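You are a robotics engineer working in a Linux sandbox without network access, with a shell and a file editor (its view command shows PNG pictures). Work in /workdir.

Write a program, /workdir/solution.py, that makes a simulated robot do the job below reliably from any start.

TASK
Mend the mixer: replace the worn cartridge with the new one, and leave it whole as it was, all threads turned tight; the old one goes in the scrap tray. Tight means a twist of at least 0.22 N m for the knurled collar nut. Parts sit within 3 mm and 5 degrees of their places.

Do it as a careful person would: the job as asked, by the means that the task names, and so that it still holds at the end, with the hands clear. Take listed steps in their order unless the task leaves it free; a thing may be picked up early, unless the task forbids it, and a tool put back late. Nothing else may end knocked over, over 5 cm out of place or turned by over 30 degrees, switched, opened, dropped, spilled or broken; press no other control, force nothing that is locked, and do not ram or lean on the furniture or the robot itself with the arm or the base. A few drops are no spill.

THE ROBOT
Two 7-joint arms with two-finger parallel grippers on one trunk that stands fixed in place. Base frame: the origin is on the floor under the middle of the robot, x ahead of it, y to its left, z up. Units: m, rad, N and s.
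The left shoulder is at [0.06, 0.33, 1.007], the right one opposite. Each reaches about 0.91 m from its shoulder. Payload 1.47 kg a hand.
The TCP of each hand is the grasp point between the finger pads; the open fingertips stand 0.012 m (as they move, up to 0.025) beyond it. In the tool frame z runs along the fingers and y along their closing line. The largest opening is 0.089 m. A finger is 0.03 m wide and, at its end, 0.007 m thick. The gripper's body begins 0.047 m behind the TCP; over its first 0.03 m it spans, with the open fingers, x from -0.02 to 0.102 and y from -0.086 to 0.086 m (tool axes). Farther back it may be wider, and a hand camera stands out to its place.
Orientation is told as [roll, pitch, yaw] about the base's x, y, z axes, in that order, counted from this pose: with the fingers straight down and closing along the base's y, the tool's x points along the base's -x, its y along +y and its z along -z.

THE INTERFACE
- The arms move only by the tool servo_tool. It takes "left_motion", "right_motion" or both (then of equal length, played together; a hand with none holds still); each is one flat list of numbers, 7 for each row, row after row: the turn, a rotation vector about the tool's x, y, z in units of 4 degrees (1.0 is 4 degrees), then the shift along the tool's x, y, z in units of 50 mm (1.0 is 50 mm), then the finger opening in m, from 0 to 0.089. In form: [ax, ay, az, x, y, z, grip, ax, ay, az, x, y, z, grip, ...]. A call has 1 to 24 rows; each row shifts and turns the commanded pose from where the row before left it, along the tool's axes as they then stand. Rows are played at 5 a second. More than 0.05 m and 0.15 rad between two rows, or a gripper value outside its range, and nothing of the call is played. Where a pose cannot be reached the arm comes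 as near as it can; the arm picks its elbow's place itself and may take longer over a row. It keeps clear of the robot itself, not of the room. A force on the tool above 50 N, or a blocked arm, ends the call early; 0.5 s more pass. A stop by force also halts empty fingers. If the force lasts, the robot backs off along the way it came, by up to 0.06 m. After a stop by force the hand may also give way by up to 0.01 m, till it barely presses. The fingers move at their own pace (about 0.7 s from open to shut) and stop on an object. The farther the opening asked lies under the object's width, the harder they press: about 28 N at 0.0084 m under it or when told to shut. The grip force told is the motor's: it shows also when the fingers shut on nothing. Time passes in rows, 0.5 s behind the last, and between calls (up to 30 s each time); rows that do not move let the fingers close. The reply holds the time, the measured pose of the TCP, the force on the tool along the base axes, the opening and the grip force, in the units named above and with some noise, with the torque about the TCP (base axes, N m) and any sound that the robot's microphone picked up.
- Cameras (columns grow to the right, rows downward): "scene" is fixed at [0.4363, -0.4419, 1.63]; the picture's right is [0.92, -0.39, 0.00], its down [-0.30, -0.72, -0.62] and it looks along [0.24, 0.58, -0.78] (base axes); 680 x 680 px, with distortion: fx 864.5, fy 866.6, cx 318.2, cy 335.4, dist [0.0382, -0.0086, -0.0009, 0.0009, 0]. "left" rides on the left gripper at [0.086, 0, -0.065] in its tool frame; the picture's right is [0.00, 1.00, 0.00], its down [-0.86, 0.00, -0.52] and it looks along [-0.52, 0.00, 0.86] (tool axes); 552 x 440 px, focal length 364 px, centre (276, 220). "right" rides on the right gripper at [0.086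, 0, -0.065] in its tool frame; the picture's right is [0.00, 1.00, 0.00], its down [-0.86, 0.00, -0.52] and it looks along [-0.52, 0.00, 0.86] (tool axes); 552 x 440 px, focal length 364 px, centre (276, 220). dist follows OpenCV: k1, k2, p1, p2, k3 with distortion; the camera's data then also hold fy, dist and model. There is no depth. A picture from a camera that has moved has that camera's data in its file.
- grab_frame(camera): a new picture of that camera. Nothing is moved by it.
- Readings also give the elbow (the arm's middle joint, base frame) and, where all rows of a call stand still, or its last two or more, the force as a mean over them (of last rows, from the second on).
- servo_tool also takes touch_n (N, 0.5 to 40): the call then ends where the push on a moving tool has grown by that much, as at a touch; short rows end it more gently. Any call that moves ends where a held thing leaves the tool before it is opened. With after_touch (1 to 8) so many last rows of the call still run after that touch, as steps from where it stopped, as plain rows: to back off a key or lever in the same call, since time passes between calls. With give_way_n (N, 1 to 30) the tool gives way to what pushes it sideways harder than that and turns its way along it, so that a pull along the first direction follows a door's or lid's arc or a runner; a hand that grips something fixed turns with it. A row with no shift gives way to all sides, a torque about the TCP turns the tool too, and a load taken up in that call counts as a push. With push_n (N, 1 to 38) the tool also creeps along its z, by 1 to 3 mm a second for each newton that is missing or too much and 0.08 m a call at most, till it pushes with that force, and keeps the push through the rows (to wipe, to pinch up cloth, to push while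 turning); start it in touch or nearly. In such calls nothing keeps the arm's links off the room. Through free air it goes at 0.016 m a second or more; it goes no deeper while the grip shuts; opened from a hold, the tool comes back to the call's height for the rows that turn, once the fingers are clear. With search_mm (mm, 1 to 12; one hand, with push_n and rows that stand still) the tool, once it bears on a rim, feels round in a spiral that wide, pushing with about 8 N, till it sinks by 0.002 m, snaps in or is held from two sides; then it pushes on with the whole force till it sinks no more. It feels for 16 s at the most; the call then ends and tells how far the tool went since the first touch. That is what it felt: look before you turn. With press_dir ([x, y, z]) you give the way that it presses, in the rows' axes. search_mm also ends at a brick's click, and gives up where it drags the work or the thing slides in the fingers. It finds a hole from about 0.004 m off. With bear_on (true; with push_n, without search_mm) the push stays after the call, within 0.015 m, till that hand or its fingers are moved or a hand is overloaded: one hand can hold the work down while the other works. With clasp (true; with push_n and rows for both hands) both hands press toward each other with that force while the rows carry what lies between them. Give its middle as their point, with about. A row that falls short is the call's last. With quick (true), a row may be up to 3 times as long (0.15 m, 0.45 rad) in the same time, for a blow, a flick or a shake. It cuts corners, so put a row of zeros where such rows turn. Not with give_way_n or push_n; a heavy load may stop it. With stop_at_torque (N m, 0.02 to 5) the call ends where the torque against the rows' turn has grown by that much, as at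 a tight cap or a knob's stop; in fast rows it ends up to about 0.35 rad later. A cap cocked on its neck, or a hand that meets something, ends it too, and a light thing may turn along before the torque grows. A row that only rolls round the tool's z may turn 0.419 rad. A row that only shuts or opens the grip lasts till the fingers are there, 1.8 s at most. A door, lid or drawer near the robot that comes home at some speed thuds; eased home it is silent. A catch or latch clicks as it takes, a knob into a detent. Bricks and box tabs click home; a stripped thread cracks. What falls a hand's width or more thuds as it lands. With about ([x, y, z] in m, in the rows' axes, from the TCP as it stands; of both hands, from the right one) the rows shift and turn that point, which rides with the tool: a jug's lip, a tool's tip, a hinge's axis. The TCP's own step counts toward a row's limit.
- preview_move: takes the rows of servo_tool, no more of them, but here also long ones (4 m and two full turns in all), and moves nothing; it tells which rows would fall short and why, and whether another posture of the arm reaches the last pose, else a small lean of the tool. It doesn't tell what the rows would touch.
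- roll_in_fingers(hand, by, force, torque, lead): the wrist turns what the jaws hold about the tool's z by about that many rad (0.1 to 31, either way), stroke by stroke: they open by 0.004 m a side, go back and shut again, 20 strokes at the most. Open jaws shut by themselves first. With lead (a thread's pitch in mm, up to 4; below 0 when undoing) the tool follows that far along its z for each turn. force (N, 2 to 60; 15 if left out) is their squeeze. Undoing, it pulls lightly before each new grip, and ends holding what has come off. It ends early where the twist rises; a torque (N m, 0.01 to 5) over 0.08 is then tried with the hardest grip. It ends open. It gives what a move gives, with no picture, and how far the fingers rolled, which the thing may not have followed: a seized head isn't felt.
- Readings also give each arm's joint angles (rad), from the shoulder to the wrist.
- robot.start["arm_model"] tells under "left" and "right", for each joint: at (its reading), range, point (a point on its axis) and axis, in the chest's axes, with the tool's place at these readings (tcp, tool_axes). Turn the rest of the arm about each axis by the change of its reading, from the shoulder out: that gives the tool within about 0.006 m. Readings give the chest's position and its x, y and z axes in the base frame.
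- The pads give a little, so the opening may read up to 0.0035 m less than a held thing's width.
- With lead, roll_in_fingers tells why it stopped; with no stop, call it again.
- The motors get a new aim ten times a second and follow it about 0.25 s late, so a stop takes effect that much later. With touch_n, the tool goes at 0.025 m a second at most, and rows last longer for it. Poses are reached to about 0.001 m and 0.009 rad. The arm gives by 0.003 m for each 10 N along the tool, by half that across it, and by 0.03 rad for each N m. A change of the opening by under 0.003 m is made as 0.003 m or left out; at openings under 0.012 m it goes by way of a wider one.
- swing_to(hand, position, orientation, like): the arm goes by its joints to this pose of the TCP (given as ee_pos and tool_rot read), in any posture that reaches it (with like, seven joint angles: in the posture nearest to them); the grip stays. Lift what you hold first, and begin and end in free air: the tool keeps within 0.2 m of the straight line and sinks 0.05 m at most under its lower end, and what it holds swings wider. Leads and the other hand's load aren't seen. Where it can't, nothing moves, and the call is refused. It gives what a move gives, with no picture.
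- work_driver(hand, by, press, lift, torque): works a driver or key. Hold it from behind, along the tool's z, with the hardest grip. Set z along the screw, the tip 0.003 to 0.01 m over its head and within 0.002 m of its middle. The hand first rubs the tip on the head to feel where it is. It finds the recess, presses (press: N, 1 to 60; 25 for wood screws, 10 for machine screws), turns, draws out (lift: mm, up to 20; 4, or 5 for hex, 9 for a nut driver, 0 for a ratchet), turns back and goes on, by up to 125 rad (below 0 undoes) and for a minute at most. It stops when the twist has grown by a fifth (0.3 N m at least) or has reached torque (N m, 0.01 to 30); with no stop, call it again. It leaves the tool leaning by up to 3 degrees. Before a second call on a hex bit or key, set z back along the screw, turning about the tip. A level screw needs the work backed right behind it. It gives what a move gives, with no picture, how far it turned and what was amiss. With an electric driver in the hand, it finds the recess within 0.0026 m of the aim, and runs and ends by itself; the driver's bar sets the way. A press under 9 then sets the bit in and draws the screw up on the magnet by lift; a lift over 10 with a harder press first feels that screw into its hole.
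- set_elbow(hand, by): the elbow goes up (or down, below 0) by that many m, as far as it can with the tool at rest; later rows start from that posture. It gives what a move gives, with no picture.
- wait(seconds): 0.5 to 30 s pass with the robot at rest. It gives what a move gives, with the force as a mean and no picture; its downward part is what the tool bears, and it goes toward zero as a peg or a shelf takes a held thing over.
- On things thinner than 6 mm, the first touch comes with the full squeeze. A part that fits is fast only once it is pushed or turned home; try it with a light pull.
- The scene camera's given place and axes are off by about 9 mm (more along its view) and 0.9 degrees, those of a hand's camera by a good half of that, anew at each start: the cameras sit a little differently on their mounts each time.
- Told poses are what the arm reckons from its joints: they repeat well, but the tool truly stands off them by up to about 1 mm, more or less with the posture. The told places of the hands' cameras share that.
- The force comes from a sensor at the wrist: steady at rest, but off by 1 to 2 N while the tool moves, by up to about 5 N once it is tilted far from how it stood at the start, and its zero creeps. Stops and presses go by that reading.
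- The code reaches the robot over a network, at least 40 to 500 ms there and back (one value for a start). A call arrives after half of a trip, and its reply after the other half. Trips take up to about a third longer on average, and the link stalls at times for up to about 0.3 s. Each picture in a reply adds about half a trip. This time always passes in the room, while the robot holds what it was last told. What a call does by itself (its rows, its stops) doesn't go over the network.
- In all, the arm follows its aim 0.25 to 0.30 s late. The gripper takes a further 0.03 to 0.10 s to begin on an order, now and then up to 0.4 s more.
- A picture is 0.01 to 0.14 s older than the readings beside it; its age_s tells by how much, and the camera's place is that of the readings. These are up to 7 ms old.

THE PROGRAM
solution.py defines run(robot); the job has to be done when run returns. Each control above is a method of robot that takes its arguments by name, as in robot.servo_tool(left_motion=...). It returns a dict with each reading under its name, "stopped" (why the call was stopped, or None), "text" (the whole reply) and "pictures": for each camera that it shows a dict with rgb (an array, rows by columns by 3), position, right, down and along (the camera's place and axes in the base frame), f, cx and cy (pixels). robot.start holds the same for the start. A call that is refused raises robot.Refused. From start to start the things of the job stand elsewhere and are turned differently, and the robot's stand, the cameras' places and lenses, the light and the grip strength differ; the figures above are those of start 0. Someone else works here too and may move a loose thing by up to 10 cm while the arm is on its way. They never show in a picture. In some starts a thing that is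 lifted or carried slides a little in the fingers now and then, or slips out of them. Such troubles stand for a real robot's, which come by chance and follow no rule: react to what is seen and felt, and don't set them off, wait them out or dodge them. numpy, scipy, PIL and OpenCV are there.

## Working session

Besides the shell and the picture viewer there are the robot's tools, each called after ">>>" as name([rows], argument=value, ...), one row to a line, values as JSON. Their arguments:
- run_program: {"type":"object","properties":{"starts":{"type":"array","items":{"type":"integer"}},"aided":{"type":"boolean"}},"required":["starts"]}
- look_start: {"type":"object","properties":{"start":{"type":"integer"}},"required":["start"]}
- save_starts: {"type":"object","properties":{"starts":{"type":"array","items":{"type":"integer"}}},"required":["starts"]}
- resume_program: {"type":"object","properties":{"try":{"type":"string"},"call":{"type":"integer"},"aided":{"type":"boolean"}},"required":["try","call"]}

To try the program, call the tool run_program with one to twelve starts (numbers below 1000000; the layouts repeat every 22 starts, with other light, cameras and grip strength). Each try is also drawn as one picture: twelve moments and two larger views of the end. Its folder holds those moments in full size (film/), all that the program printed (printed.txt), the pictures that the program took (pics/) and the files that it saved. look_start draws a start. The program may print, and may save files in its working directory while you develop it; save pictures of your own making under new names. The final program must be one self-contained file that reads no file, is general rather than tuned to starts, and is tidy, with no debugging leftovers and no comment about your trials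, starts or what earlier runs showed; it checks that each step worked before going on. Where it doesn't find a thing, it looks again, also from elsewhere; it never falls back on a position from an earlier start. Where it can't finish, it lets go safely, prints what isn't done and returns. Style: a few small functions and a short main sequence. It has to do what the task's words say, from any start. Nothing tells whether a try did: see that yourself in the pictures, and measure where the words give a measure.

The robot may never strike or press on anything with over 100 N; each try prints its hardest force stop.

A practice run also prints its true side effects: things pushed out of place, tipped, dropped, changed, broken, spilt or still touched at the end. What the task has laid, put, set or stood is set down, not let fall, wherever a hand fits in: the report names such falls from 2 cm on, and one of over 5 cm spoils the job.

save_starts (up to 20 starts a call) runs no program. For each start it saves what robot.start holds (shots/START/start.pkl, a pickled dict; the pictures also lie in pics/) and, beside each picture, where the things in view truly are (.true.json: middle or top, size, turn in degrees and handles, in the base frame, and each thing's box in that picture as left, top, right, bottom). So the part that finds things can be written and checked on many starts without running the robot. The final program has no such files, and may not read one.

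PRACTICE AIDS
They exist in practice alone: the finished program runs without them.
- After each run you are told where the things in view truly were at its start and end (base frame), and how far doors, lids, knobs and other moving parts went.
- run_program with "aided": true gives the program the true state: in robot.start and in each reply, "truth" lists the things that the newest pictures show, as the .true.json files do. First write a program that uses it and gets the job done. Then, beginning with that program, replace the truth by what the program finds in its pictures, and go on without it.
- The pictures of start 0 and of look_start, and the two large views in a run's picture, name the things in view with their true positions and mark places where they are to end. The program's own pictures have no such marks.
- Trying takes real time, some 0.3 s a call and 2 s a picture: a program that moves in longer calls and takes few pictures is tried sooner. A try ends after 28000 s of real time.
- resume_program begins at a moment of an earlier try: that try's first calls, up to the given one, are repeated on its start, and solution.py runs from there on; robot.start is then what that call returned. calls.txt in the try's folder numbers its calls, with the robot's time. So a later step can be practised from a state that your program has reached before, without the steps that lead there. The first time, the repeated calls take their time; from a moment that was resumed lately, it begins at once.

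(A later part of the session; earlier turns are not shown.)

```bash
        locate(right, WORN)
    if not in_tray(bench, WORN):
        raise Setback('the worn cartridge is not in the tray')
    right.withdraw()


def tray_places(bench):
    floor = bench.places[TRAY] @ pose(UP * 0.004)
    return [pose(floor[:3, 3]) @ yawed(angle) @ rests[0] for rests in WORN.rests[:2] for angle in circle(24)]


def put_on(left, part, above, inside):
    """Fetch a part and set it on the mixer, unless it is there already."""
    bench = left.bench
    if left.hold is None:
        left.jaws(WIDE_OPEN)
        views = locate(left, part)
        if bench.on_axis(part) and bench.above_seat(part) < inside and tilt(bench.places[part]) < 0.08:
            return
        take(left, part, seats(bench, part), views)
    insert(left, above, inside)
    if part is LEVER:
        left.rest(6, push_n=15, press_dir=(-left.T[2, :3]).tolist())
    release(left)


def fit_new(left):
    put_on(left, NEW, RIM + 0.008 - NEW.seat - 0.012, 0.022)
    key_in(left)
    if measure(left, NEW)[0] > 0.002:
        raise Setback('the new cartridge does not sit down')


def fit_nut(left):
    put_on(left, NUT, STEM_TOP + 0.008 - NUT.seat - 0.007, 0.0105)
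    screw_on(left)
    if measure(left, NUT)[0] > 0.002:
        raise Setback('the collar nut does not sit down')


def fit_lever(left):
    put_on(left, LEVER, STEM_TOP + 0.008 - LEVER.seat, 0.005)
    above, angle = measure(left, LEVER)
    if above > 0.0025 or abs(angle) > 0.06:
        raise Setback('the lever does not sit as it did')


NUT_WIDTH, STROKE, PULL, TORQUE = 0.0506, 5.0, 0.005, 0.36


def attempt(step, *arguments):
    for tries_left in range(5, -1, -1):
        try:
            return step(*arguments)
        except Setback as setback:
            print(f'{setback}; {"trying again" if tries_left else "giving up"}')
            if not tries_left:
                raise


def run(robot):
    bench = Bench()
    left, right = Arm(robot, 'left', bench), Arm(robot, 'right', bench)
    right.withdraw()
    known = attempt(survey, left)
    attempt(take_lever_off, left)
    attempt(take_nut_off, left)
    attempt(scrap_worn, left, right, known)
    attempt(fit_new, left)
    attempt(fit_nut, left)
    attempt(fit_lever, left)
    left.withdraw()
E
cat > dev/hook.py <<'E'

# ---- development logging
import pickle as _pk, time as _tm, functools as _ft, traceback as _tb, builtins as _bi
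np.set_printoptions(precision=4, suppress=True, linewidth=220)
_F = open('log.txt', 'w'); _TR = {}; _S = []; _ST = {'t': 0, 'depth': 0, 'robot': None, 'bench': None}
_KEY = {'lever': 'tap lever', 'collar nut': 'knurled collar nut', 'new cartridge': 'new cartridge', 'worn cartridge': 'worn cartridge', 'scrap tray': 'scrap tray'}
def _log(*a): _bi.print(f"{_ST['t']:.0f}", *a, file=_F, flush=True)
def print(*a): _log('!!', *a); _bi.print(*a)
def _err(part, T):
    t = _TR.get(_KEY[part.name])
    if not t: return f'{apply(T, part.middle).round(3)} tilt {np.degrees(tilt(T)):.0f}'
    return f"{part.name[:6]} true {t['centre']} y{t['yaw']:.0f} t{t['tilt']} err {((apply(T, part.middle) - t['centre']) * 1000).round(1)} y{np.degrees(bearing(T[:3, 0])) - 90:.0f} t{np.degrees(tilt(T)):.0f}"
_read = Arm.read
def _read2(self, reply):
    _read(self, reply); _ST['t'] = reply['t']; _ST['bench'] = self.bench; self.reply = reply
    for t in reply.get('truth') or []: _TR[t['name']] = t
    odd = [f'{k}: {v}'[:170] for k, v in reply.items() if any(w in k for w in ('sound', 'out of reach', 'heard'))]
    if reply.get('stopped') and not any(w in reply['stopped'] for w in ('force on the tool changed', 'torque grew', 'it sank')): odd.append(reply['stopped'][:150])
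    if odd: _log('   ~', *odd, reply[self.side + '_joint angles'])
Arm.read = _read2
def _look(self):
    self.rest(1)
    r = self.robot.grab_frame(camera=self.side); p = r['pictures'][self.side]
    for t in r.get('truth') or []: _TR[t['name']] = t
    b = self.bench
    _S.append(dict(p, tcp=self.T[:3, 3], R=self.T[:3, :3], gap=self.gap, side=self.side, truth=list(_TR.values()), t=_ST['t'], mount=self.mount, tag=_tb.extract_stack()[-2].name + ':' + _tb.extract_stack()[-3].name,
                   tap=b.tap, places={k.name: v for k, v in b.places.items()}, hold=self.hold and (self.hold.part.name, self.hold.pose, self.hold.width)))
    return View(p, self.mount, [(fingers(self.gap), self.T)])
Arm.look = _look
def _hand(a): return f"{a.side[0]} p{a.T[:3,3]} lean{np.degrees(np.arccos(-np.clip(a.T[2,2],-1,1))):.0f} roll{a.roll:.2f}/{posture(a.shoulder,a.T)[1]:.2f} g{a.gap:.4f}"
def _wrap(name, after):
    if name not in globals(): return
    f = globals()[name]
    @_ft.wraps(f)
    def g(*a, **k):
        c0 = _tm.process_time(); r = f(*a, **k)
        _log(f'{name}[{len(_S) - 1}]', after(r, *a), f'cpu{_tm.process_time() - c0:.1f}' if _tm.process_time() - c0 > 2 else '')
        return r
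    globals()[name] = g
_wrap('survey', lambda r, a: f"tap {a.bench.tap[:3,3]} {np.degrees(bearing(a.bench.tap[:3,0])):.1f} mount {(a.mount*1000).round(1)} {[p.name for p in a.bench.places]}")
_wrap('locate', lambda r, a, p, *_: _err(p, a.bench.places[p]) + f" sup {[round(float(agreement(p.shape, a.bench.places[p], v, a.bench.blockers(p))), 2) for v in r]}")
_wrap('inspect', lambda r, a: _err(a.hold.part, r) + f" in hand {(1000*apply(a.hold.pose, a.hold.part.middle)).round(1)} sup {agreement(a.hold.part.shape, r, View(_S[-1], a.mount, [(fingers(a.gap), a.T)]), a.bench.blockers()):.2f}")
_wrap('take', lambda r, a, p, *_: _hand(a))
_wrap('release', lambda r, a, *_: _hand(a))
_wrap('grip_nut', lambda r, a, *_: f"tap {a.bench.tap[:2,3]} F{a.force} " + str([_TR.get('knurled collar nut', {}).get(k) for k in ('centre', 'yaw', 'tilt')]))
_wrap('tighten', lambda r, a: f"{r} T{a.torque} " + str([_TR.get('knurled collar nut', {}).get(k) for k in ('centre', 'yaw', 'tilt')]))
_wrap('measure', lambda r, a, p, *_: f"{np.round(r, 4)} " + _err(p, a.bench.places[p]))
_wrap('key_in', lambda r, a: str([_TR.get('new cartridge', {}).get(k) for k in ('centre', 'yaw', 'tilt')]))
_rest = Arm.rest
def _rest2(self, rows=3, **o):
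    t = _ST['t']; r = _rest(self, rows, **o)
    if 'search_mm' in o: _log('   search', f"{_ST['t']-t:.0f}s", self.reply.get('the left tool went since the first touch'), (self.reply['stopped'] or '')[28:80])
    return r
Arm.rest = _rest2
_run = run
def run(robot):
    try: _run(robot)
    except Exception:
        _log(_tb.format_exc()); _bi.print(_tb.format_exc()[-300:])
    finally:
        _log('END cpu', round(_tm.process_time())); _pk.dump(({}, _S), open('shots.pkl', 'wb'))
E
cat > dev/build <<'E'
#!/bin/bash
cd /workdir; cat src/[a-g]_*.py > solution.py; [ "$1" != final ] && cat dev/hook.py $1 >> solution.py; python3 -c "import ast;ast.parse(open('solution.py').read())"; wc -l solution.py
E
chmod +x dev/build; dev/build; python3 -m pyflakes solution.py 2>&1 | head; python3 - <<'E'
import pickle
s=pickle.load(open('/workdir/shots/0/start.pkl','rb')); print([k for k in s]); print(s['arm_model']['right']['point'][0])
E
```

```text
1406 solution.py
python3.13: No module named pyflakes
['stopped', 'text', 't', 'left_ee_pos', 'left_tool_rot', 'left_ft_force', 'left_ft_torque', 'left_finger_gap', 'left_finger_force', 'left_joint angles', 'left_elbow', 'right_ee_pos', 'right_tool_rot', 'right_ft_force', 'right_ft_torque', 'right_finger_gap', 'right_finger_force', 'right_joint angles', 'right_elbow', 'chest position', 'chest axes', 'pictures', 'arm_model']
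[0.06, -0.33, 0.0]
```

```bash
cd /workdir; ls; ls src dev runs | head -100; wc -l src/*.py; cat dev/build; cat dev/hook.py; cat dev/lg
```

```text
dev
pics
runs
shots
solution.py
src
start0
dev:
build
data.py
e1.py
e10.py
e11.py
e12.py
e13.py
e14.py
e2.py
e3.py
e4.py
e5.py
e6.py
e7.py
e8.py
e9.py
hook.py
lg
lib.py
lib2.py
log.py
mont.py
vis.py

runs:
003_start4
004_start0
005_start0
006_start0
007_start0
008_start0
009_start5
010_start5
011_start1
011_start13
011_start14
011_start7
011_start8
012_start22
012_start23
013_start23
014_start22
015_start22
016_start22

src:
a_geometry.py
b_shapes.py
c_vision.py
d_scene.py
e_arm.py
f_skills.py
g_job.py
  123 src/a_geometry.py
  139 src/b_shapes.py
  201 src/c_vision.py
  120 src/d_scene.py
  196 src/e_arm.py
  311 src/f_skills.py
  255 src/g_job.py
 1345 total
#!/bin/bash
cd /workdir; cat src/[a-g]_*.py > solution.py; [ "$1" != final ] && cat dev/hook.py $1 >> solution.py; python3 -c "import ast;ast.parse(open('solution.py').read())"; wc -l solution.py

# ---- development logging
import pickle as _pk, time as _tm, functools as _ft, traceback as _tb, builtins as _bi
np.set_printoptions(precision=4, suppress=True, linewidth=220)
_F = open('log.txt', 'w'); _TR = {}; _S = []; _ST = {'t': 0, 'depth': 0, 'robot': None, 'bench': None}
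_KEY = {'lever': 'tap lever', 'collar nut': 'knurled collar nut', 'new cartridge': 'new cartridge', 'worn cartridge': 'worn cartridge', 'scrap tray': 'scrap tray'}
def _log(*a): _bi.print(f"{_ST['t']:.0f}", *a, file=_F, flush=True)
def print(*a): _log('!!', *a); _bi.print(*a)
def _err(part, T):
    t = _TR.get(_KEY[part.name])
    if not t: return f'{apply(T, part.middle).round(3)} tilt {np.degrees(tilt(T)):.0f}'
    return f"{part.name[:6]} true {t['centre']} y{t['yaw']:.0f} t{t['tilt']} err {((apply(T, part.middle) - t['centre']) * 1000).round(1)} y{np.degrees(bearing(T[:3, 0])) - 90:.0f} t{np.degrees(tilt(T)):.0f}"
_read = Arm.read
def _read2(self, reply):
    _read(self, reply); _ST['t'] = reply['t']; _ST['bench'] = self.bench; self.reply = reply
    for t in reply.get('truth') or []: _TR[t['name']] = t
    odd = [f'{k}: {v}'[:170] for k, v in reply.items() if any(w in k for w in ('sound', 'out of reach', 'heard'))]
    if reply.get('stopped') and not any(w in reply['stopped'] for w in ('force on the tool changed', 'torque grew', 'it sank')): odd.append(reply['stopped'][:150])
    if odd: _log('   ~', *odd, reply[self.side + '_joint angles'])
Arm.read = _read2
def _look(self):
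    self.rest(1)
    r = self.robot.grab_frame(camera=self.side); p = r['pictures'][self.side]
    for t in r.get('truth') or []: _TR[t['name']] = t
    b = self.bench
    _S.append(dict(p, tcp=self.T[:3, 3], R=self.T[:3, :3], gap=self.gap, side=self.side, truth=list(_TR.values()), t=_ST['t'], mount=self.mount, tag=_tb.extract_stack()[-2].name + ':' + _tb.extract_stack()[-3].name,
                   tap=b.tap, places={k.name: v for k, v in b.places.items()}, hold=self.hold and (self.hold.part.name, self.hold.pose, self.hold.width)))
    return View(p, self.mount, [(fingers(self.gap), self.T)])
Arm.look = _look
def _hand(a): return f"{a.side[0]} p{a.T[:3,3]} lean{np.degrees(np.arccos(-np.clip(a.T[2,2],-1,1))):.0f} roll{a.roll:.2f}/{posture(a.shoulder,a.T)[1]:.2f} g{a.gap:.4f}"
def _wrap(name, after):
    if name not in globals(): return
    f = globals()[name]
    @_ft.wraps(f)
    def g(*a, **k):
        c0 = _tm.process_time(); r = f(*a, **k)
        _log(f'{name}[{len(_S) - 1}]', after(r, *a), f'cpu{_tm.process_time() - c0:.1f}' if _tm.process_time() - c0 > 2 else '')
        return r
    globals()[name] = g
_wrap('survey', lambda r, a: f"tap {a.bench.tap[:3,3]} {np.degrees(bearing(a.bench.tap[:3,0])):.1f} mount {(a.mount*1000).round(1)} {[p.name for p in a.bench.places]}")
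_wrap('locate', lambda r, a, p, *_: _err(p, a.bench.places[p]) + f" sup {[round(float(agreement(p.shape, a.bench.places[p], v, a.bench.blockers(p))), 2) for v in r]}")
_wrap('inspect', lambda r, a: _err(a.hold.part, r) + f" in hand {(1000*apply(a.hold.pose, a.hold.part.middle)).round(1)} sup {agreement(a.hold.part.shape, r, View(_S[-1], a.mount, [(fingers(a.gap), a.T)]), a.bench.blockers()):.2f}")
_wrap('take', lambda r, a, p, *_: _hand(a))
_wrap('release', lambda r, a, *_: _hand(a))
_wrap('grip_nut', lambda r, a, *_: f"tap {a.bench.tap[:2,3]} F{a.force} " + str([_TR.get('knurled collar nut', {}).get(k) for k in ('centre', 'yaw', 'tilt')]))
_wrap('tighten', lambda r, a: f"{r} T{a.torque} " + str([_TR.get('knurled collar nut', {}).get(k) for k in ('centre', 'yaw', 'tilt')]))
_wrap('measure', lambda r, a, p, *_: f"{np.round(r, 4)} " + _err(p, a.bench.places[p]))
_wrap('key_in', lambda r, a: str([_TR.get('new cartridge', {}).get(k) for k in ('centre', 'yaw', 'tilt')]))
_rest = Arm.rest
def _rest2(self, rows=3, **o):
    t = _ST['t']; r = _rest(self, rows, **o)
    if 'search_mm' in o: _log('   search', f"{_ST['t']-t:.0f}s", self.reply.get('the left tool went since the first touch'), (self.reply['stopped'] or '')[28:80])
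    return r
Arm.rest = _rest2
_run = run
def run(robot):
    try: _run(robot)
    except Exception:
        _log(_tb.format_exc()); _bi.print(_tb.format_exc()[-300:])
    finally:
        _log('END cpu', round(_tm.process_time())); _pk.dump(({}, _S), open('shots.pkl', 'wb'))
#!/bin/bash
d=$(ls -d /workdir/runs/* | tail -1); [ -n "$1" ] && d=$(ls -d /workdir/runs/*$1 | tail -1)
sed 's/  */ /g; s/STOP stopped in/STOP/' $d/log.txt | cut -c1-${2:-250}
```

```bash
cd /workdir; cat src/a_geometry.py src/b_shapes.py
```

```text
import itertools
from collections import namedtuple

import cv2
import numpy as np
from scipy.optimize import least_squares
from scipy.spatial import ConvexHull
from scipy.spatial.transform import Rotation

X, Y, UP = np.eye(3)
LIKELY, SEEN, SURE = 0.15, 0.2, 0.33
BOTH_RIMS, LOW_RIM, TOP_RIM, NO_RIM = (True, True), (True, False), (False, True), (False, False)


# ---------------------------------------------------------------- geometry

def unit(v):
    return v / np.maximum(np.linalg.norm(v, axis=-1, keepdims=True), 1e-12)


def wrap(angle):
    return (angle + np.pi) % (2 * np.pi) - np.pi


def turn(rotvec):
    return Rotation.from_rotvec(rotvec).as_matrix()


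def rotvec(R):
    return Rotation.from_matrix(R).as_rotvec()


def pose(place=(0, 0, 0), R=np.eye(3)):
    T = np.eye(4)
    T[:3, :3], T[:3, 3] = R, place
    return T


def yawed(angle):
    return pose(R=turn(UP * angle))


def apply(T, points):
    return np.asarray(points) @ T[:3, :3].T + T[:3, 3]


def inverse(T):
    return pose(-T[:3, 3] @ T[:3, :3], T[:3, :3].T)


def bearing(v):
    return np.arctan2(v[..., 1], v[..., 0])


def tilt(T):
    return np.arccos(np.clip(T[2, 2], -1, 1))


def circle(count):
    return np.arange(count) * 2 * np.pi / count


def along(a, b, step):
    """Points on the line from a to b, each followed by the line's direction."""
    n = int(np.clip(np.linalg.norm(b - a) / step, 1, 24))
    return np.c_[a + np.outer((np.arange(n) + 0.5) / n, b - a), np.tile(unit(b - a), (n, 1))]


class Solid:
    """A convex body between two polygons. It serves to find edges, to hide them and as an obstacle."""

    def __init__(self, low, high, rims=BOTH_RIMS, is_round=False, frame=np.eye(4)):
        self.low, self.high, self.is_round, self.frame = low, high, is_round, frame
        self.corners = apply(frame, np.r_[low, high])
        self.planes = np.unique(ConvexHull(self.corners).equations.round(6), axis=0)
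        lines = [(a, b) for rim, shows in zip((low, high), rims) if shows for a, b in zip(rim, np.roll(rim, 1, 0))]
        if not is_round and any(rims):
            lines += zip(low, high)
        self.creases = np.concatenate([along(a, b, 0.003) for a, b in lines] + [np.zeros((0, 6))])

    def edges(self, eye):
        """Points and directions of the creases and of the contour as seen from eye."""
        edges = [self.creases]
        if self.is_round:
            eye = apply(inverse(self.frame), eye)
            (r0, _, z0), (r1, _, z1) = self.low[0], self.high[0]
            cosine = (r0 + (r1 - r0) * (eye[2] - z0) / (z1 - z0)) / max(np.hypot(*eye[:2]), 1e-9)
            for side in (-1, 1) if abs(cosine) < 1 and z1 - z0 > 0.002 else ():
                angle = bearing(eye) + side * np.arccos(cosine)
                out = np.array([np.cos(angle), np.sin(angle), 0])
                edges.append(along(r0 * out + z0 * UP, r1 * out + z1 * UP, 0.0025))
        edges = np.concatenate(edges)
        return np.c_[apply(self.frame, edges[:, :3]), edges[:, 3:] @ self.frame[:3, :3].T]

    def hides(self, points, eye):
        normals, offsets = self.planes[:, :3], self.planes[:, 3] + 0.0002
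        rate = (eye - points) @ normals.T
        meets = -(points @ normals.T + offsets) / np.where(np.abs(rate) < 1e-12, 1e-12, rate)
        return np.where(rate < 0, meets, 0).max(1).clip(0) < np.where(rate >= 0, meets, 1).min(1)

    def distance(self, points):
        if self.is_round:
            p = apply(inverse(self.frame), points)
            (r0, _, z0), (r1, _, z1) = self.low[0], self.high[0]
            gaps = np.stack([np.hypot(p[..., 0], p[..., 1]) - max(r0, r1), np.maximum(z0 - p[..., 2], p[..., 2] - z1)], -1)
            return np.linalg.norm(gaps.clip(0), axis=-1) + gaps.max(-1).clip(None, 0)
        return (points @ self.planes[:, :3].T + self.planes[:, 3]).max(-1)


def barrel(radius, z0, z1, top_radius=None, rims=BOTH_RIMS, frame=np.eye(4)):
    ring = np.c_[np.cos(circle(28)), np.sin(circle(28)), np.zeros(28)]
    return Solid(radius * ring + z0 * UP, (top_radius or radius) * ring + z1 * UP, rims, True, frame)


def ring(radius, z):
    """A circular edge on a face or round a barrel."""
    return barrel(radius, z - 0.0001, z + 0.0001, rims=TOP_RIM)


def block(x0, x1, y0, y1, z0, z1, rims=BOTH_RIMS, frame=np.eye(4)):
    base = np.array([[x0, y0, 0], [x1, y0, 0], [x1, y1, 0], [x0, y1, 0]])
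    return Solid(base + z0 * UP, base + z1 * UP, rims, frame=frame)


def rod(a, b, radius):
    way = unit(np.subtract(b, a))
    side = unit(np.cross(way, [0.3, 0.4, 0.5]))
    frame = pose(a, np.c_[side, np.cross(way, side), way])
    return barrel(radius, 0, np.linalg.norm(np.subtract(b, a)), rims=NO_RIM, frame=frame)


def distance(bodies, points):
    """Distance from each point to the nearest of the bodies, which are (shape, pose) pairs."""
    least = np.full(points.shape[:-1], np.inf)
    for shape, T in bodies:
        local = apply(inverse(T), points)
        corners = np.concatenate([solid.corners for solid in shape])
        near = np.all((local > corners.min(0) - 0.12) & (local < corners.max(0) + 0.12), axis=-1)
        if near.any():
            least[near] = np.min([least[near]] + [solid.distance(local[near]) for solid in shape], axis=0)
    return least


# ---------------------------------------------------------------- the hand

WIDE_OPEN = 0.089
CAMERA_AT, CAMERA_ALONG = np.array([0.086, 0, -0.065]), np.array([-0.517, 0, 0.856])


def hand_axes(heading, lean=0.0):
    """Fingers down and the camera toward heading; lean swings the fingers to the camera's side."""
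    return turn(UP * heading) @ turn(-Y * lean) @ np.diag([1.0, -1.0, -1.0])


def tip_reach(gap):
    """How far the fingertips stand beyond the TCP at this opening."""
    return np.interp(gap, [0.024, 0.035, 0.05, 0.07, 0.089], [0.025, 0.0244, 0.0229, 0.0186, 0.012])


def fingers(gap):
    """The two fingers in the tool frame, as far as they hide things from the camera."""
    def section(z, thick, side):
        return np.array([[x, side * (gap / 2 + y), z] for x, y in [(-0.016, 0), (0.016, 0), (0.016, thick), (-0.016, thick)]])
    return [Solid(section(tip_reach(gap) - 0.06, 0.028, side), section(tip_reach(gap), 0.008, side)) for side in (-1, 1)]


def hand_balls(gap):
    """Balls (x, y, z, radius) in the tool frame that stand for the fingers, the gripper and the wrist."""
    balls = [(x, side * (gap / 2 + y), tip_reach(gap) - back, 0) for x in (-0.015, 0, 0.015) for side in (-1, 1)
             for back, thick in [(0, 0.007), (0.012, 0.008), (0.025, 0.015), (0.042, 0.028)] for y in (0, thick)]
    balls += [(0, y, -0.062, 0.02) for y in np.linspace(-1, 1, 5) * (gap / 2 + 0.024)]
    balls += [(x, y, -0.067, 0.02) for x in (0.04, 0.082) for y in (-0.035, 0, 0.035)]
    balls += [(0.07, 0, -0.11, 0.035), (0, -0.02, -0.115, 0.045), (0, 0.02, -0.115, 0.045),
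              (0, 0, -0.17, 0.052), (0, 0, -0.23, 0.06), (0, 0, -0.29, 0.06)]
    return np.array(balls)


# ---------------------------------------------------------------- the things of the job

Grasp = namedtuple('Grasp', 'pose width cost')


def grasps(lowest, width, spins, most_lean=np.pi / 2, cost=0.0, frame=np.eye(4)):
    """Hand poses that close across a part's z axis, the fingers' lowest corner at the height lowest."""
    found = []
    leans = [lean for lean in np.linspace(-np.pi / 2, np.pi / 2, 17) if abs(lean) <= most_lean + 1e-6]
    for spin, lean in itertools.product(spins, leans):
        R, side = hand_axes(spin, lean), 1 if lean >= 0 else -1
        behind_axis = np.interp(abs(lean), [0, 0.3, 0.8, np.pi / 2], [0.015, 0.008, 0, -0.01])
        corner = lowest * UP - side * behind_axis * turn(UP * spin)[:, 0]
        tcp = corner + side * 0.015 * R[:, 0] - tip_reach(width) * R[:, 2]
        found.append(Grasp(frame @ pose(tcp, R), width, cost))
    return found


class Part:
    """A loose thing: its shape, its colour, the ways it can rest and be held, and its seat on the mixer.
    The part's origin lies on its axis at its lower end."""

    def __init__(self, name, shape, colour, rests, holds=(), seat=None, spins=circle(24)):
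        self.name, self.shape, self.colour, self.seat, self.spins = name, shape, colour, seat, spins
        self.corners = np.concatenate([solid.corners for solid in shape])
        self.middle = (self.corners.min(0) + self.corners.max(0)) / 2
        self.rests = [[self.resting(turn(UP * yaw) @ R) for yaw in yaws] for R, yaws in rests]
        self.grasps = [g for g in holds if self.room_for(g) > 0.001]

    def resting(self, R):
        """The pose in which the part, so turned, lies on the plane z = 0 with its middle over the origin."""
        return pose([*-(R @ self.middle)[:2], -(self.corners @ R[2]).min()], R)

    def room_for(self, grasp):
        balls = hand_balls(grasp.width + 0.008)
        return (distance([(self.shape, inverse(grasp.pose))], balls[:, :3]) - balls[:, 3]).min()


def blue(r, g, b):
    return (b - r) / (r + b + 0.04) > 0.3


def gold(r, g, b):
    return ((r - b) / (r + b + 0.04) > 0.5) & (g > 0.5 * r)


def red(r, g, b):
    return ((r - b) / (r + b + 0.04) > 0.35) & (g < 0.45 * r)


# The mixer's frame lies on the table under its axis; the lever points along -x and the spout along -y.
BOARD_TOP, HOLDER_TOP, SLAB_TOP, RIM, STEM_TOP, PITCH = 0.012, 0.022, 0.0485, 0.146, 0.186, 0.0015
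SLAB = block(-0.05, 0.05, -0.1, 0.1, BOARD_TOP, SLAB_TOP, TOP_RIM)
MIXER = [SLAB, barrel(0.024, SLAB_TOP, 0.132, rims=NO_RIM), barrel(0.021, 0.132, RIM, rims=TOP_RIM),
         rod((0, 0, 0.08), (0, -0.15, 0.124), 0.01), rod((0, -0.15, 0.124), (0, -0.178, 0.116), 0.01),
         rod((0, -0.173, 0.12), (0, -0.17, 0.088), 0.011)]
BOARD = [block(-0.065, 0.135, -0.29, 0.29, 0, BOARD_TOP, TOP_RIM), block(-0.035, 0.105, 0.216, 0.27, BOARD_TOP, HOLDER_TOP, TOP_RIM),
         block(-0.063, 0.063, -0.08, 0.08, BOARD_TOP, 0.026, NO_RIM), block(-0.02, 0.02, -0.113, 0.113, BOARD_TOP, 0.026, NO_RIM)]
TABLE = [block(-0.19, 0.6, -0.8, 0.8, -0.05, 0)]
LEAFLET = [block(0, 0.2, -0.35, 0.35, 0, 0.28, frame=pose((0.145, 0, 0), turn(0.25 * Y)))]

HANDLE = pose((-0.022, 0, 0.0292), turn(0.15 * Y))
CARTRIDGE = [barrel(0.0174, 0.004, 0.04), barrel(0.0123, 0.04, 0.0537), block(-0.0043, 0.0043, -0.0043, 0.0043, 0.0537, 0.074),
             ring(0.0175, 0.0083), ring(0.0175, 0.011),
             *(barrel(0.002, 0, 0.004, rims=NO_RIM, frame=pose((0, y, 0))) for y in (-0.009, 0.009))]
CARTRIDGE_RESTS = [(np.eye(3), circle(16)[:4]), (turn(Y * np.pi / 2), circle(32)), (turn(Y * 0.27), circle(12))]
FLIPPED = pose(R=turn(X * np.pi))

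LEVER = Part('lever', [barrel(0.024, 0, 0.032, rims=LOW_RIM), barrel(0.024, 0.032, 0.0355, 0.0212, TOP_RIM),
                       block(-0.073, 0, -0.0055, 0.0055, -0.004, 0.004, frame=HANDLE),
                       *(rod(apply(HANDLE, [0, y, 0]), apply(HANDLE, [-0.071, y, 0]), 0.004) for y in (-0.0042, 0.0042))],
             None, [(np.eye(3), circle(48)), (turn(X * np.pi) @ turn(Y * -0.07), circle(48))]
             + [(turn(X * side * np.pi / 2) @ turn(UP * side * 0.18), circle(48)) for side in (-1, 1)],
             grasps(0.003, 0.048, np.add.outer([0, np.pi], [-0.4, -0.2, 0, 0.2, 0.4]).ravel(), 1.2), seat=0.159, spins=[0.0])
NUT = Part('collar nut', [barrel(0.0253, 0, 0.0195, rims=LOW_RIM), barrel(0.0253, 0.0195, 0.024, 0.0215, TOP_RIM),
                          ring(0.0133, 0.024), ring(0.0215, 0)],
           gold, [(np.eye(3), [0]), (turn(X * np.pi), [0]), (turn(Y * np.pi / 2), circle(24))],
           grasps(0.003, 0.0506, circle(36)), seat=0.132)
NEW = Part('new cartridge', CARTRIDGE, blue, CARTRIDGE_RESTS, grasps(0.025, 0.035, circle(36)), seat=0.112)
WORN = Part('worn cartridge', CARTRIDGE + [barrel(0.0155, 0.04, 0.043)], None, CARTRIDGE_RESTS,
            grasps(0.056, 0.009, circle(4), 1.0, cost=0.3) + grasps(0.016, 0.035, circle(36)), seat=0.112)
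TRAY = Part('scrap tray', [block(-0.055, 0.055, -0.055, 0.055, 0, 0.004, NO_RIM)]
            + [block(0.051, 0.055, -0.05, 0.05, 0, 0.028, TOP_RIM, yawed(angle)) for angle in circle(4)],
            red, [(np.eye(3), circle(48)[:12])])
```

```bash
cd /workdir; cat src/c_vision.py src/d_scene.py
```

```text
# ---------------------------------------------------------------- seeing

def own_edges(shape, eye):
    """A shape's edge points and directions, less those that it hides itself."""
    edges = np.concatenate([solid.edges(eye) for solid in shape])
    for solid in shape:
        edges = edges[~solid.hides(edges[:, :3], eye)]
    return edges


class View:
    """One picture of a hand camera, with its edges and the fingers that hide part of it."""

    def __init__(self, picture, mount, blockers):
        self.picture, self.blockers = picture, blockers
        self.rgb = np.ascontiguousarray(picture['rgb'])
        self.size = np.array(self.rgb.shape[1::-1])
        self.K = np.array([[picture['f'], 0, picture['cx'] - 0.5],
                           [0, picture.get('fy', picture['f']), picture['cy'] - 0.5], [0, 0, 1.0]])
        if 'dist' in picture:
            self.rgb = cv2.undistort(self.rgb, self.K, np.array(picture['dist'], float))
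        self.smooth = cv2.GaussianBlur(self.rgb.astype(np.float32) / 255, (0, 0), 0.8)
        lab = cv2.cvtColor(self.smooth, cv2.COLOR_RGB2Lab)
        gx, gy = (cv2.Scharr(lab, cv2.CV_32F, dx, 1 - dx) / 32 for dx in (1, 0))
        self.tensor = np.dstack([(gx * gx).sum(2), (gx * gy).sum(2), (gy * gy).sum(2)])
        self.grain = 8 * np.percentile(self.tensor[..., 0] + self.tensor[..., 2], 30) + 0.1
        self.chamfer = None
        self.remount(mount)

    def remount(self, mount):
        """Correct the told camera pose by a turn and a shift in the camera's own axes."""
        told = Rotation.from_matrix([self.picture[k] for k in ('right', 'down', 'along')]).as_matrix()
        self.axes = turn(mount[:3]) @ told
        self.eye = np.array(self.picture['position']) + mount[3:] @ told

    def project(self, points):
        p = (points - self.eye) @ (self.K @ self.axes).T
        return p[..., :2] / np.maximum(p[..., 2:], 1e-3)

    def rays(self, pixels):
        pixels = np.asarray(pixels, float)
        return unit(np.concatenate([pixels, np.ones_like(pixels[..., :1])], -1) @ np.linalg.inv(self.K).T @ self.axes)

    def on_level(self, pixels, z):
        rays = self.rays(pixels)
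        return self.eye + rays * (z - self.eye[2]) / np.minimum(rays[..., 2:], -0.05)

    def outline(self, shape, T, others=(), blocked=True):
        """The shape's edge points in sight: their places, pixels and normals in the picture."""
        edges = own_edges(shape, apply(inverse(T), self.eye))
        points, ways = apply(T, edges[:, :3]), edges[:, 3:] @ T[:3, :3].T
        pixels = self.project(points)
        shows = np.all((pixels > 3) & (pixels < self.size - 4), axis=1)
        for solids, frame in [*self.blockers, *others] if blocked else ():
            local, eye = apply(inverse(frame), points), apply(inverse(frame), self.eye)
            for solid in solids:
                shows &= ~solid.hides(local, eye)
        step = self.project(points + 1e-4 * ways) - pixels
        return points[shows], pixels[shows], unit(step[shows, ::-1] * [1, -1])

    def edges_across(self, pixels, normals, reach):
        """Offsets and weights of the picture's edges that cross the normals, within reach pixels."""
        steps = np.arange(-reach - 1, reach + 2.0)
        at = (pixels[:, None] + normals[:, None] * steps[:, None]).astype(np.float32)
        xx, xy, yy = cv2.remap(self.tensor, at[..., 0], at[..., 1], cv2.INTER_LINEAR).transpose(2, 0, 1)
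        nx, ny = normals.T[:, :, None]
        across = (nx * nx * xx + 2 * nx * ny * xy + ny * ny * yy).clip(1e-9)
        weights = ((across - 4 * (xx + yy - across)) / (xx + yy + self.grain)).clip(0)[:, 1:-1]
        before, here, after = (np.sqrt(across[:, i:len(steps) - 2 + i]) for i in range(3))
        is_peak = (here >= before) & (here > after)
        refined = 0.5 * (before - after) / np.minimum(before - 2 * here + after, -1e-9)
        return steps[1:-1] + np.where(is_peak, refined, 0), weights * is_peak

    def nearness(self):
        """For eight directions, how much nearer each pixel lies to an edge of that direction than is usual there."""
        if self.chamfer is None:
            xx, xy, yy = self.tensor.transpose(2, 0, 1)
            angle, strength = 0.5 * np.arctan2(2 * xy, xx - yy), xx + yy
            rows, columns = np.indices(angle.shape, dtype=np.float32)
            is_edge = strength > self.grain
            for side in (-1, 1):
                is_edge &= strength >= cv2.remap(strength, columns + side * np.cos(angle), rows + side * np.sin(angle), cv2.INTER_LINEAR)
            maps = []
            for direction in circle(8):
                others = ~(is_edge & (np.abs(wrap(2 * angle - direction)) < 0.65))
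                near = np.exp(-0.5 * (cv2.distanceTransform(others.astype(np.uint8), cv2.DIST_L2, 3) / 2.5) ** 2)
                maps.append(np.pad(near - 0.8 * cv2.GaussianBlur(near, (0, 0), 9), 100))
            self.chamfer = np.array(maps)
        return self.chamfer

    def blobs(self, colour, most=4):
        """The middles of the largest patches of a colour."""
        mask = cv2.morphologyEx(colour(*self.smooth.transpose(2, 0, 1)).astype(np.uint8), cv2.MORPH_OPEN, np.ones((3, 3)))
        _, _, stats, middles = cv2.connectedComponentsWithStats(cv2.dilate(mask, np.ones((7, 7))))
        areas = stats[1:, cv2.CC_STAT_AREA]
        return [middles[1 + i] for i in np.argsort(-areas)[:most] if areas[i] > 150]


def match(shape, T, view, width):
    """Slide a shape's outline over the picture by up to width pixels; give the best score and pose."""
    points, pixels, normals = view.outline(shape, T, blocked=False)
    if len(points) < 40:
        return -1.0, T
    maps, (weights, directions) = view.nearness(), balanced(normals)
    columns, rows = pixels.round().astype(int).T + 100
    scores = sum(weight * maps[d, r - width:r + width + 1:2, c - width:c + width + 1:2]
                 for weight, d, r, c in zip(weights.astype(np.float32), directions, rows, columns))
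    shift = 2 * np.array(np.unravel_index(scores.argmax(), scores.shape)[::-1]) - width
    middle = points.mean(0)
    return scores.max(), pose(view.on_level(view.project(middle) + shift, middle[2]) - middle) @ T


def fit(shape, T, views, spread, reach=8, others=()):
    """Move a shape's pose onto the edges in the views. spread tells how far the pose may be off:
    (turns, shifts) about and along the axes of the base, or of the frame given as third item."""
    frame = spread[2] if len(spread) > 2 else np.eye(3)
    prior = np.diag(1 / np.r_[np.ones(3) * spread[0], np.ones(3) * spread[1]] ** 2)
    middle = np.concatenate([solid.corners for solid in shape]).mean(0)
    moved = np.zeros(6)
    for reach in (reach, max(3, reach // 2), 3, 2):
        centre, found = apply(T, middle), []
        for view in views:
            points, pixels, normals = view.outline(shape, T, others)
            if len(points):
                ways = [np.cross(axis, points - centre) for axis in frame.T] + list(frame.T)
                slopes = [((view.project(points + 1e-5 * way) - pixels) * normals).sum(1) / 1e-5 for way in ways]
                found.append((np.array(slopes).T, *view.edges_across(pixels, normals, reach)))
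        if not found:
            break
        slopes, offsets, weights = (np.concatenate(part) for part in zip(*found))
        step = np.zeros(6)
        for blur in np.geomspace(reach / 2, max(0.7, reach / 5), 8):
            near = weights * np.exp(-0.5 * ((offsets - (slopes @ step)[:, None]) / blur) ** 2)
            trusted = slopes.T / (near.sum(1) + 0.3) / (2 * blur) ** 2
            step = np.linalg.solve(trusted * near.sum(1) @ slopes + prior, trusted @ (near * offsets).sum(1) - prior @ moved)
        T = pose(centre + frame @ step[3:], turn(frame @ step[:3])) @ pose(-centre) @ T
        moved += step
    return T


def balanced(normals):
    """Weights that add up to one and keep long straight edges from outvoting the rest."""
    directions = np.round(bearing(normals) / (np.pi / 8)).astype(int) % 8
    weights = 1 / (np.bincount(directions, minlength=8)[directions] + len(normals) / 32)
    return weights / weights.sum(), directions


def agreement(shape, T, view, others=()):
    """The share of the shape's visible edge points that lie on an edge of the picture, beyond chance."""
    _, pixels, normals = view.outline(shape, T, others)
    if len(pixels) < 25:
        return 0.0
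    offsets, weights = view.edges_across(pixels, normals, 10)
    hits = [(weights * np.exp(-0.5 * ((offsets - at) / 1.2) ** 2)).max(1) @ balanced(normals)[0] for at in (0, -8, -5, 5, 8)]
    whole = len(own_edges(shape, apply(inverse(T), view.eye)))
    return (hits[0] - np.mean(hits[1:])) * min(1, len(pixels) / (0.6 * whole))


def ray_gaps(a, b, pixels_a, pixels_b):
    """By how many pixels the rays through matched points of two views miss each other."""
    rays_a, rays_b, base = a.rays(pixels_a), b.rays(pixels_b), unit(b.eye - a.eye)
    across_a, across_b = np.cross(base, rays_a), np.cross(base, rays_b)
    return a.K[0, 0] * (across_a * rays_b).sum(1) / np.sqrt((across_a ** 2 + across_b ** 2).sum(1))


def calibrate(views, known=()):
    """Find how a camera really sits on its mount, from the points that its views share with each other and with known views."""
    sift = cv2.SIFT_create(1200, contrastThreshold=0.02)
    everything = [*known, *views]
    features = [sift.detectAndCompute(cv2.cvtColor(view.rgb, cv2.COLOR_RGB2GRAY), None) for view in everything]
    pairs = []
    for i, j in itertools.combinations(range(len(everything)), 2):
        (keys_a, marks_a), (keys_b, marks_b) = features[i], features[j]
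        if j < len(known) or min(len(keys_a), len(keys_b)) < 8:
            continue
        good = [m for m, n in cv2.BFMatcher().knnMatch(marks_a, marks_b, k=2) if m.distance < 0.75 * n.distance]
        if len(good) >= 8:
            a = np.array([keys_a[m.queryIdx].pt for m in good]) - 0.25
            b = np.array([keys_b[m.trainIdx].pt for m in good]) - 0.25
            keep = (np.abs(ray_gaps(everything[i], everything[j], a, b)) < 30) & (np.linalg.norm(a - b, axis=1) > 2)
            pairs.append((everything[i], everything[j], a[keep], b[keep]))

    def misfit(mount):
        for view in views:
            view.remount(mount)
        return np.concatenate([mount * 30] + [ray_gaps(*pair) for pair in pairs])

    mount = np.zeros(6)
    for scale in (4, 1.5, 0.5):
        mount = least_squares(misfit, mount, loss='cauchy', f_scale=scale, x_scale=0.01).x
    misfit(mount)
    return mount


def meeting_point(views, pixels):
    """The point nearest to the rays through these pixels, and how far it lies from them."""
    across = [np.eye(3) - np.outer(view.rays(p), view.rays(p)) for view, p in zip(views, pixels)]
    point = np.linalg.lstsq(sum(across), sum(A @ view.eye for A, view in zip(across, views)), rcond=None)[0]
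    return point, max(np.linalg.norm(A @ (point - view.eye)) for A, view in zip(across, views))


# ---------------------------------------------------------------- what is known of the bench

class Setback(Exception):
    """A step did not work out; it may be tried again."""


class Bench:
    """The mixer's frame and the poses of the loose things that are at rest, as they were last seen."""

    def __init__(self):
        self.tap, self.places, self.hints = None, {}, {}

    def bodies(self, without=None):
        if self.tap is None:
            return []
        return [(MIXER, self.tap), (BOARD, self.tap)] + [(p.shape, T) for p, T in self.places.items() if p is not without]

    def blockers(self, without=None):
        return [body for body in self.bodies(without) if body[0] is not BOARD]

    def clearance(self, hands, balls, without=None):
        """How far a set of balls stays from everything, for each of many hand poses."""
        points = np.einsum('...ij,kj->...ki', hands[..., :3, :3], balls[:, :3]) + hands[..., None, :3, 3]
        bodies = self.bodies(without) + ([] if self.tap is None else [(TABLE, self.tap), (LEAFLET, self.tap)])
        return (distance(bodies, points) - balls[:, 3]).min(-1)

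    def level(self, point):
        """The height of the surface under a point."""
        x, y, _ = apply(inverse(self.tap), point)
        floors = [(SLAB, self.tap), (BOARD[0], self.tap), (BOARD[1], self.tap)]
        floors += [(TRAY.shape[0], self.places[TRAY])] if TRAY in self.places else []
        tops = [T[2, 3] + solid.corners[:, 2].max() for solid, T in floors
                if solid.distance(np.r_[apply(inverse(T), point)[:2], solid.corners[:, 2].mean()]) < 0]
        return max(tops + [self.tap[2, 3]])

    def cruise_level(self):
        """A height above everything that may stand about."""
        return self.tap[2, 3] + (0.07 if self.on_axis(NEW) else 0.1)

    def seat(self, part, spin=0.0, above=0.0):
        return self.tap @ pose(UP * (part.seat + above)) @ yawed(spin)

    def on_axis(self, part):
        """Whether the part sits somewhere on the mixer's column."""
        if part not in self.places or part.seat is None:
            return False
        x, y, z = apply(inverse(self.tap), self.places[part][:3, 3])
        return np.hypot(x, y) < 0.012 and z > 0.1

    def above_seat(self, part, T=None):
        return (self.places[part] if T is None else T)[2, 3] - self.tap[2, 3] - part.seat

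    def lose(self, part, point):
        self.places.pop(part, None)
        self.hints[part] = np.r_[point[:2], self.level(point) + 0.02]

    def guesses(self, part, view):
        """Poses of a part that might explain a picture, likely kinds first, in batches."""
        if part in self.places:
            yield [self.places[part]]
        if part.colour:
            spots = [(pixel, 24 if part is not TRAY else 60) for pixel in view.blobs(part.colour)]
        else:
            spots = [((u, v), 70) for u in np.linspace(70, view.size[0] - 70, 4) for v in np.linspace(70, view.size[1] - 90, 3)]
            spots += [(view.project(apply(self.tap, [0, y, SLAB_TOP + 0.02])), 70) for y in (-0.06, 0.06)]
        for rests in part.rests:
            found = []
            for (pixel, width), rest in itertools.product(spots, rests):
                T = self.lay(part, rest, view, pixel)
                if T is not None:
                    score, T = match(part.shape, T, view, width)
                    found.append((score, rest, view.project(apply(T, part.middle))))
            found.sort(key=lambda entry: -entry[0])
            laid = [self.lay(part, rest, view, pixel) for _, rest, pixel in found[:8]]
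            yield [T for T in laid if T is not None]
        if part.seat is not None:
            spin = bearing(self.places[part][:3, 0]) if part in self.places else 0
            yield [self.seat(part, angle, above) for above in (0.002, 0.008, 0.014, 0.024)
                   for angle in (circle(24) if part is LEVER else (spin, spin + np.pi / 4))]

    def lay(self, part, rest, view, pixel):
        """Lay a part down so that its middle shows at this pixel; None if that is off the table."""
        height = apply(rest, part.middle)[2]
        for level in self.tap[2, 3] + np.array([SLAB_TOP, HOLDER_TOP, BOARD_TOP + 0.004, BOARD_TOP, 0]):
            point = view.on_level(pixel, level + height)
            if self.level(point) > level - 0.002:
                break
        x, y, _ = apply(inverse(self.tap), point)
        return pose([*point[:2], level]) @ rest if -0.25 < x < 0.3 and abs(y) < 0.7 else None

    def refit(self, part, T, views, reach=8):
        """Fit a resting part's pose to the views. Gives the pose and its support in the worst view."""
        others = self.blockers(part)
        T = fit(part.shape, T, views, ([0.08, 0.08, 0.2], [0.01, 0.01, 0.002 * len(views)]), reach, others)
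        return T, min(agreement(part.shape, T, view, others) * self.colour_fits(part, T, view) for view in views)

    def colour_fits(self, part, T, view):
        _, pixels, _ = view.outline(part.shape, T, self.blockers(part))
        if len(pixels) == 0:
            return False
        columns, rows = (0.85 * pixels + 0.15 * pixels.mean(0)).astype(int).T
        shares = {colour: colour(*view.smooth[rows, columns].T).mean() for colour in (blue, gold)}
        if part.colour:
            return part.colour(*view.smooth[rows, columns].T).mean() > 0.2
        return max(shares.values()) < 0.45

    def candidates(self, part, view):
        """The poses that a single view supports, best first."""
        found = []
        for batch in self.guesses(part, view):
            found += [self.refit(part, T, [view]) for T in batch]
            if any(support > SURE for _, support in found):
                break
        best = []
        for T, support in sorted(found, key=lambda entry: -entry[1]):
            if support > LIKELY and all(np.abs(T - other)[:3, 2:].max() > 0.01 for other in best):
                best.append(T)
        return best[:4]
```

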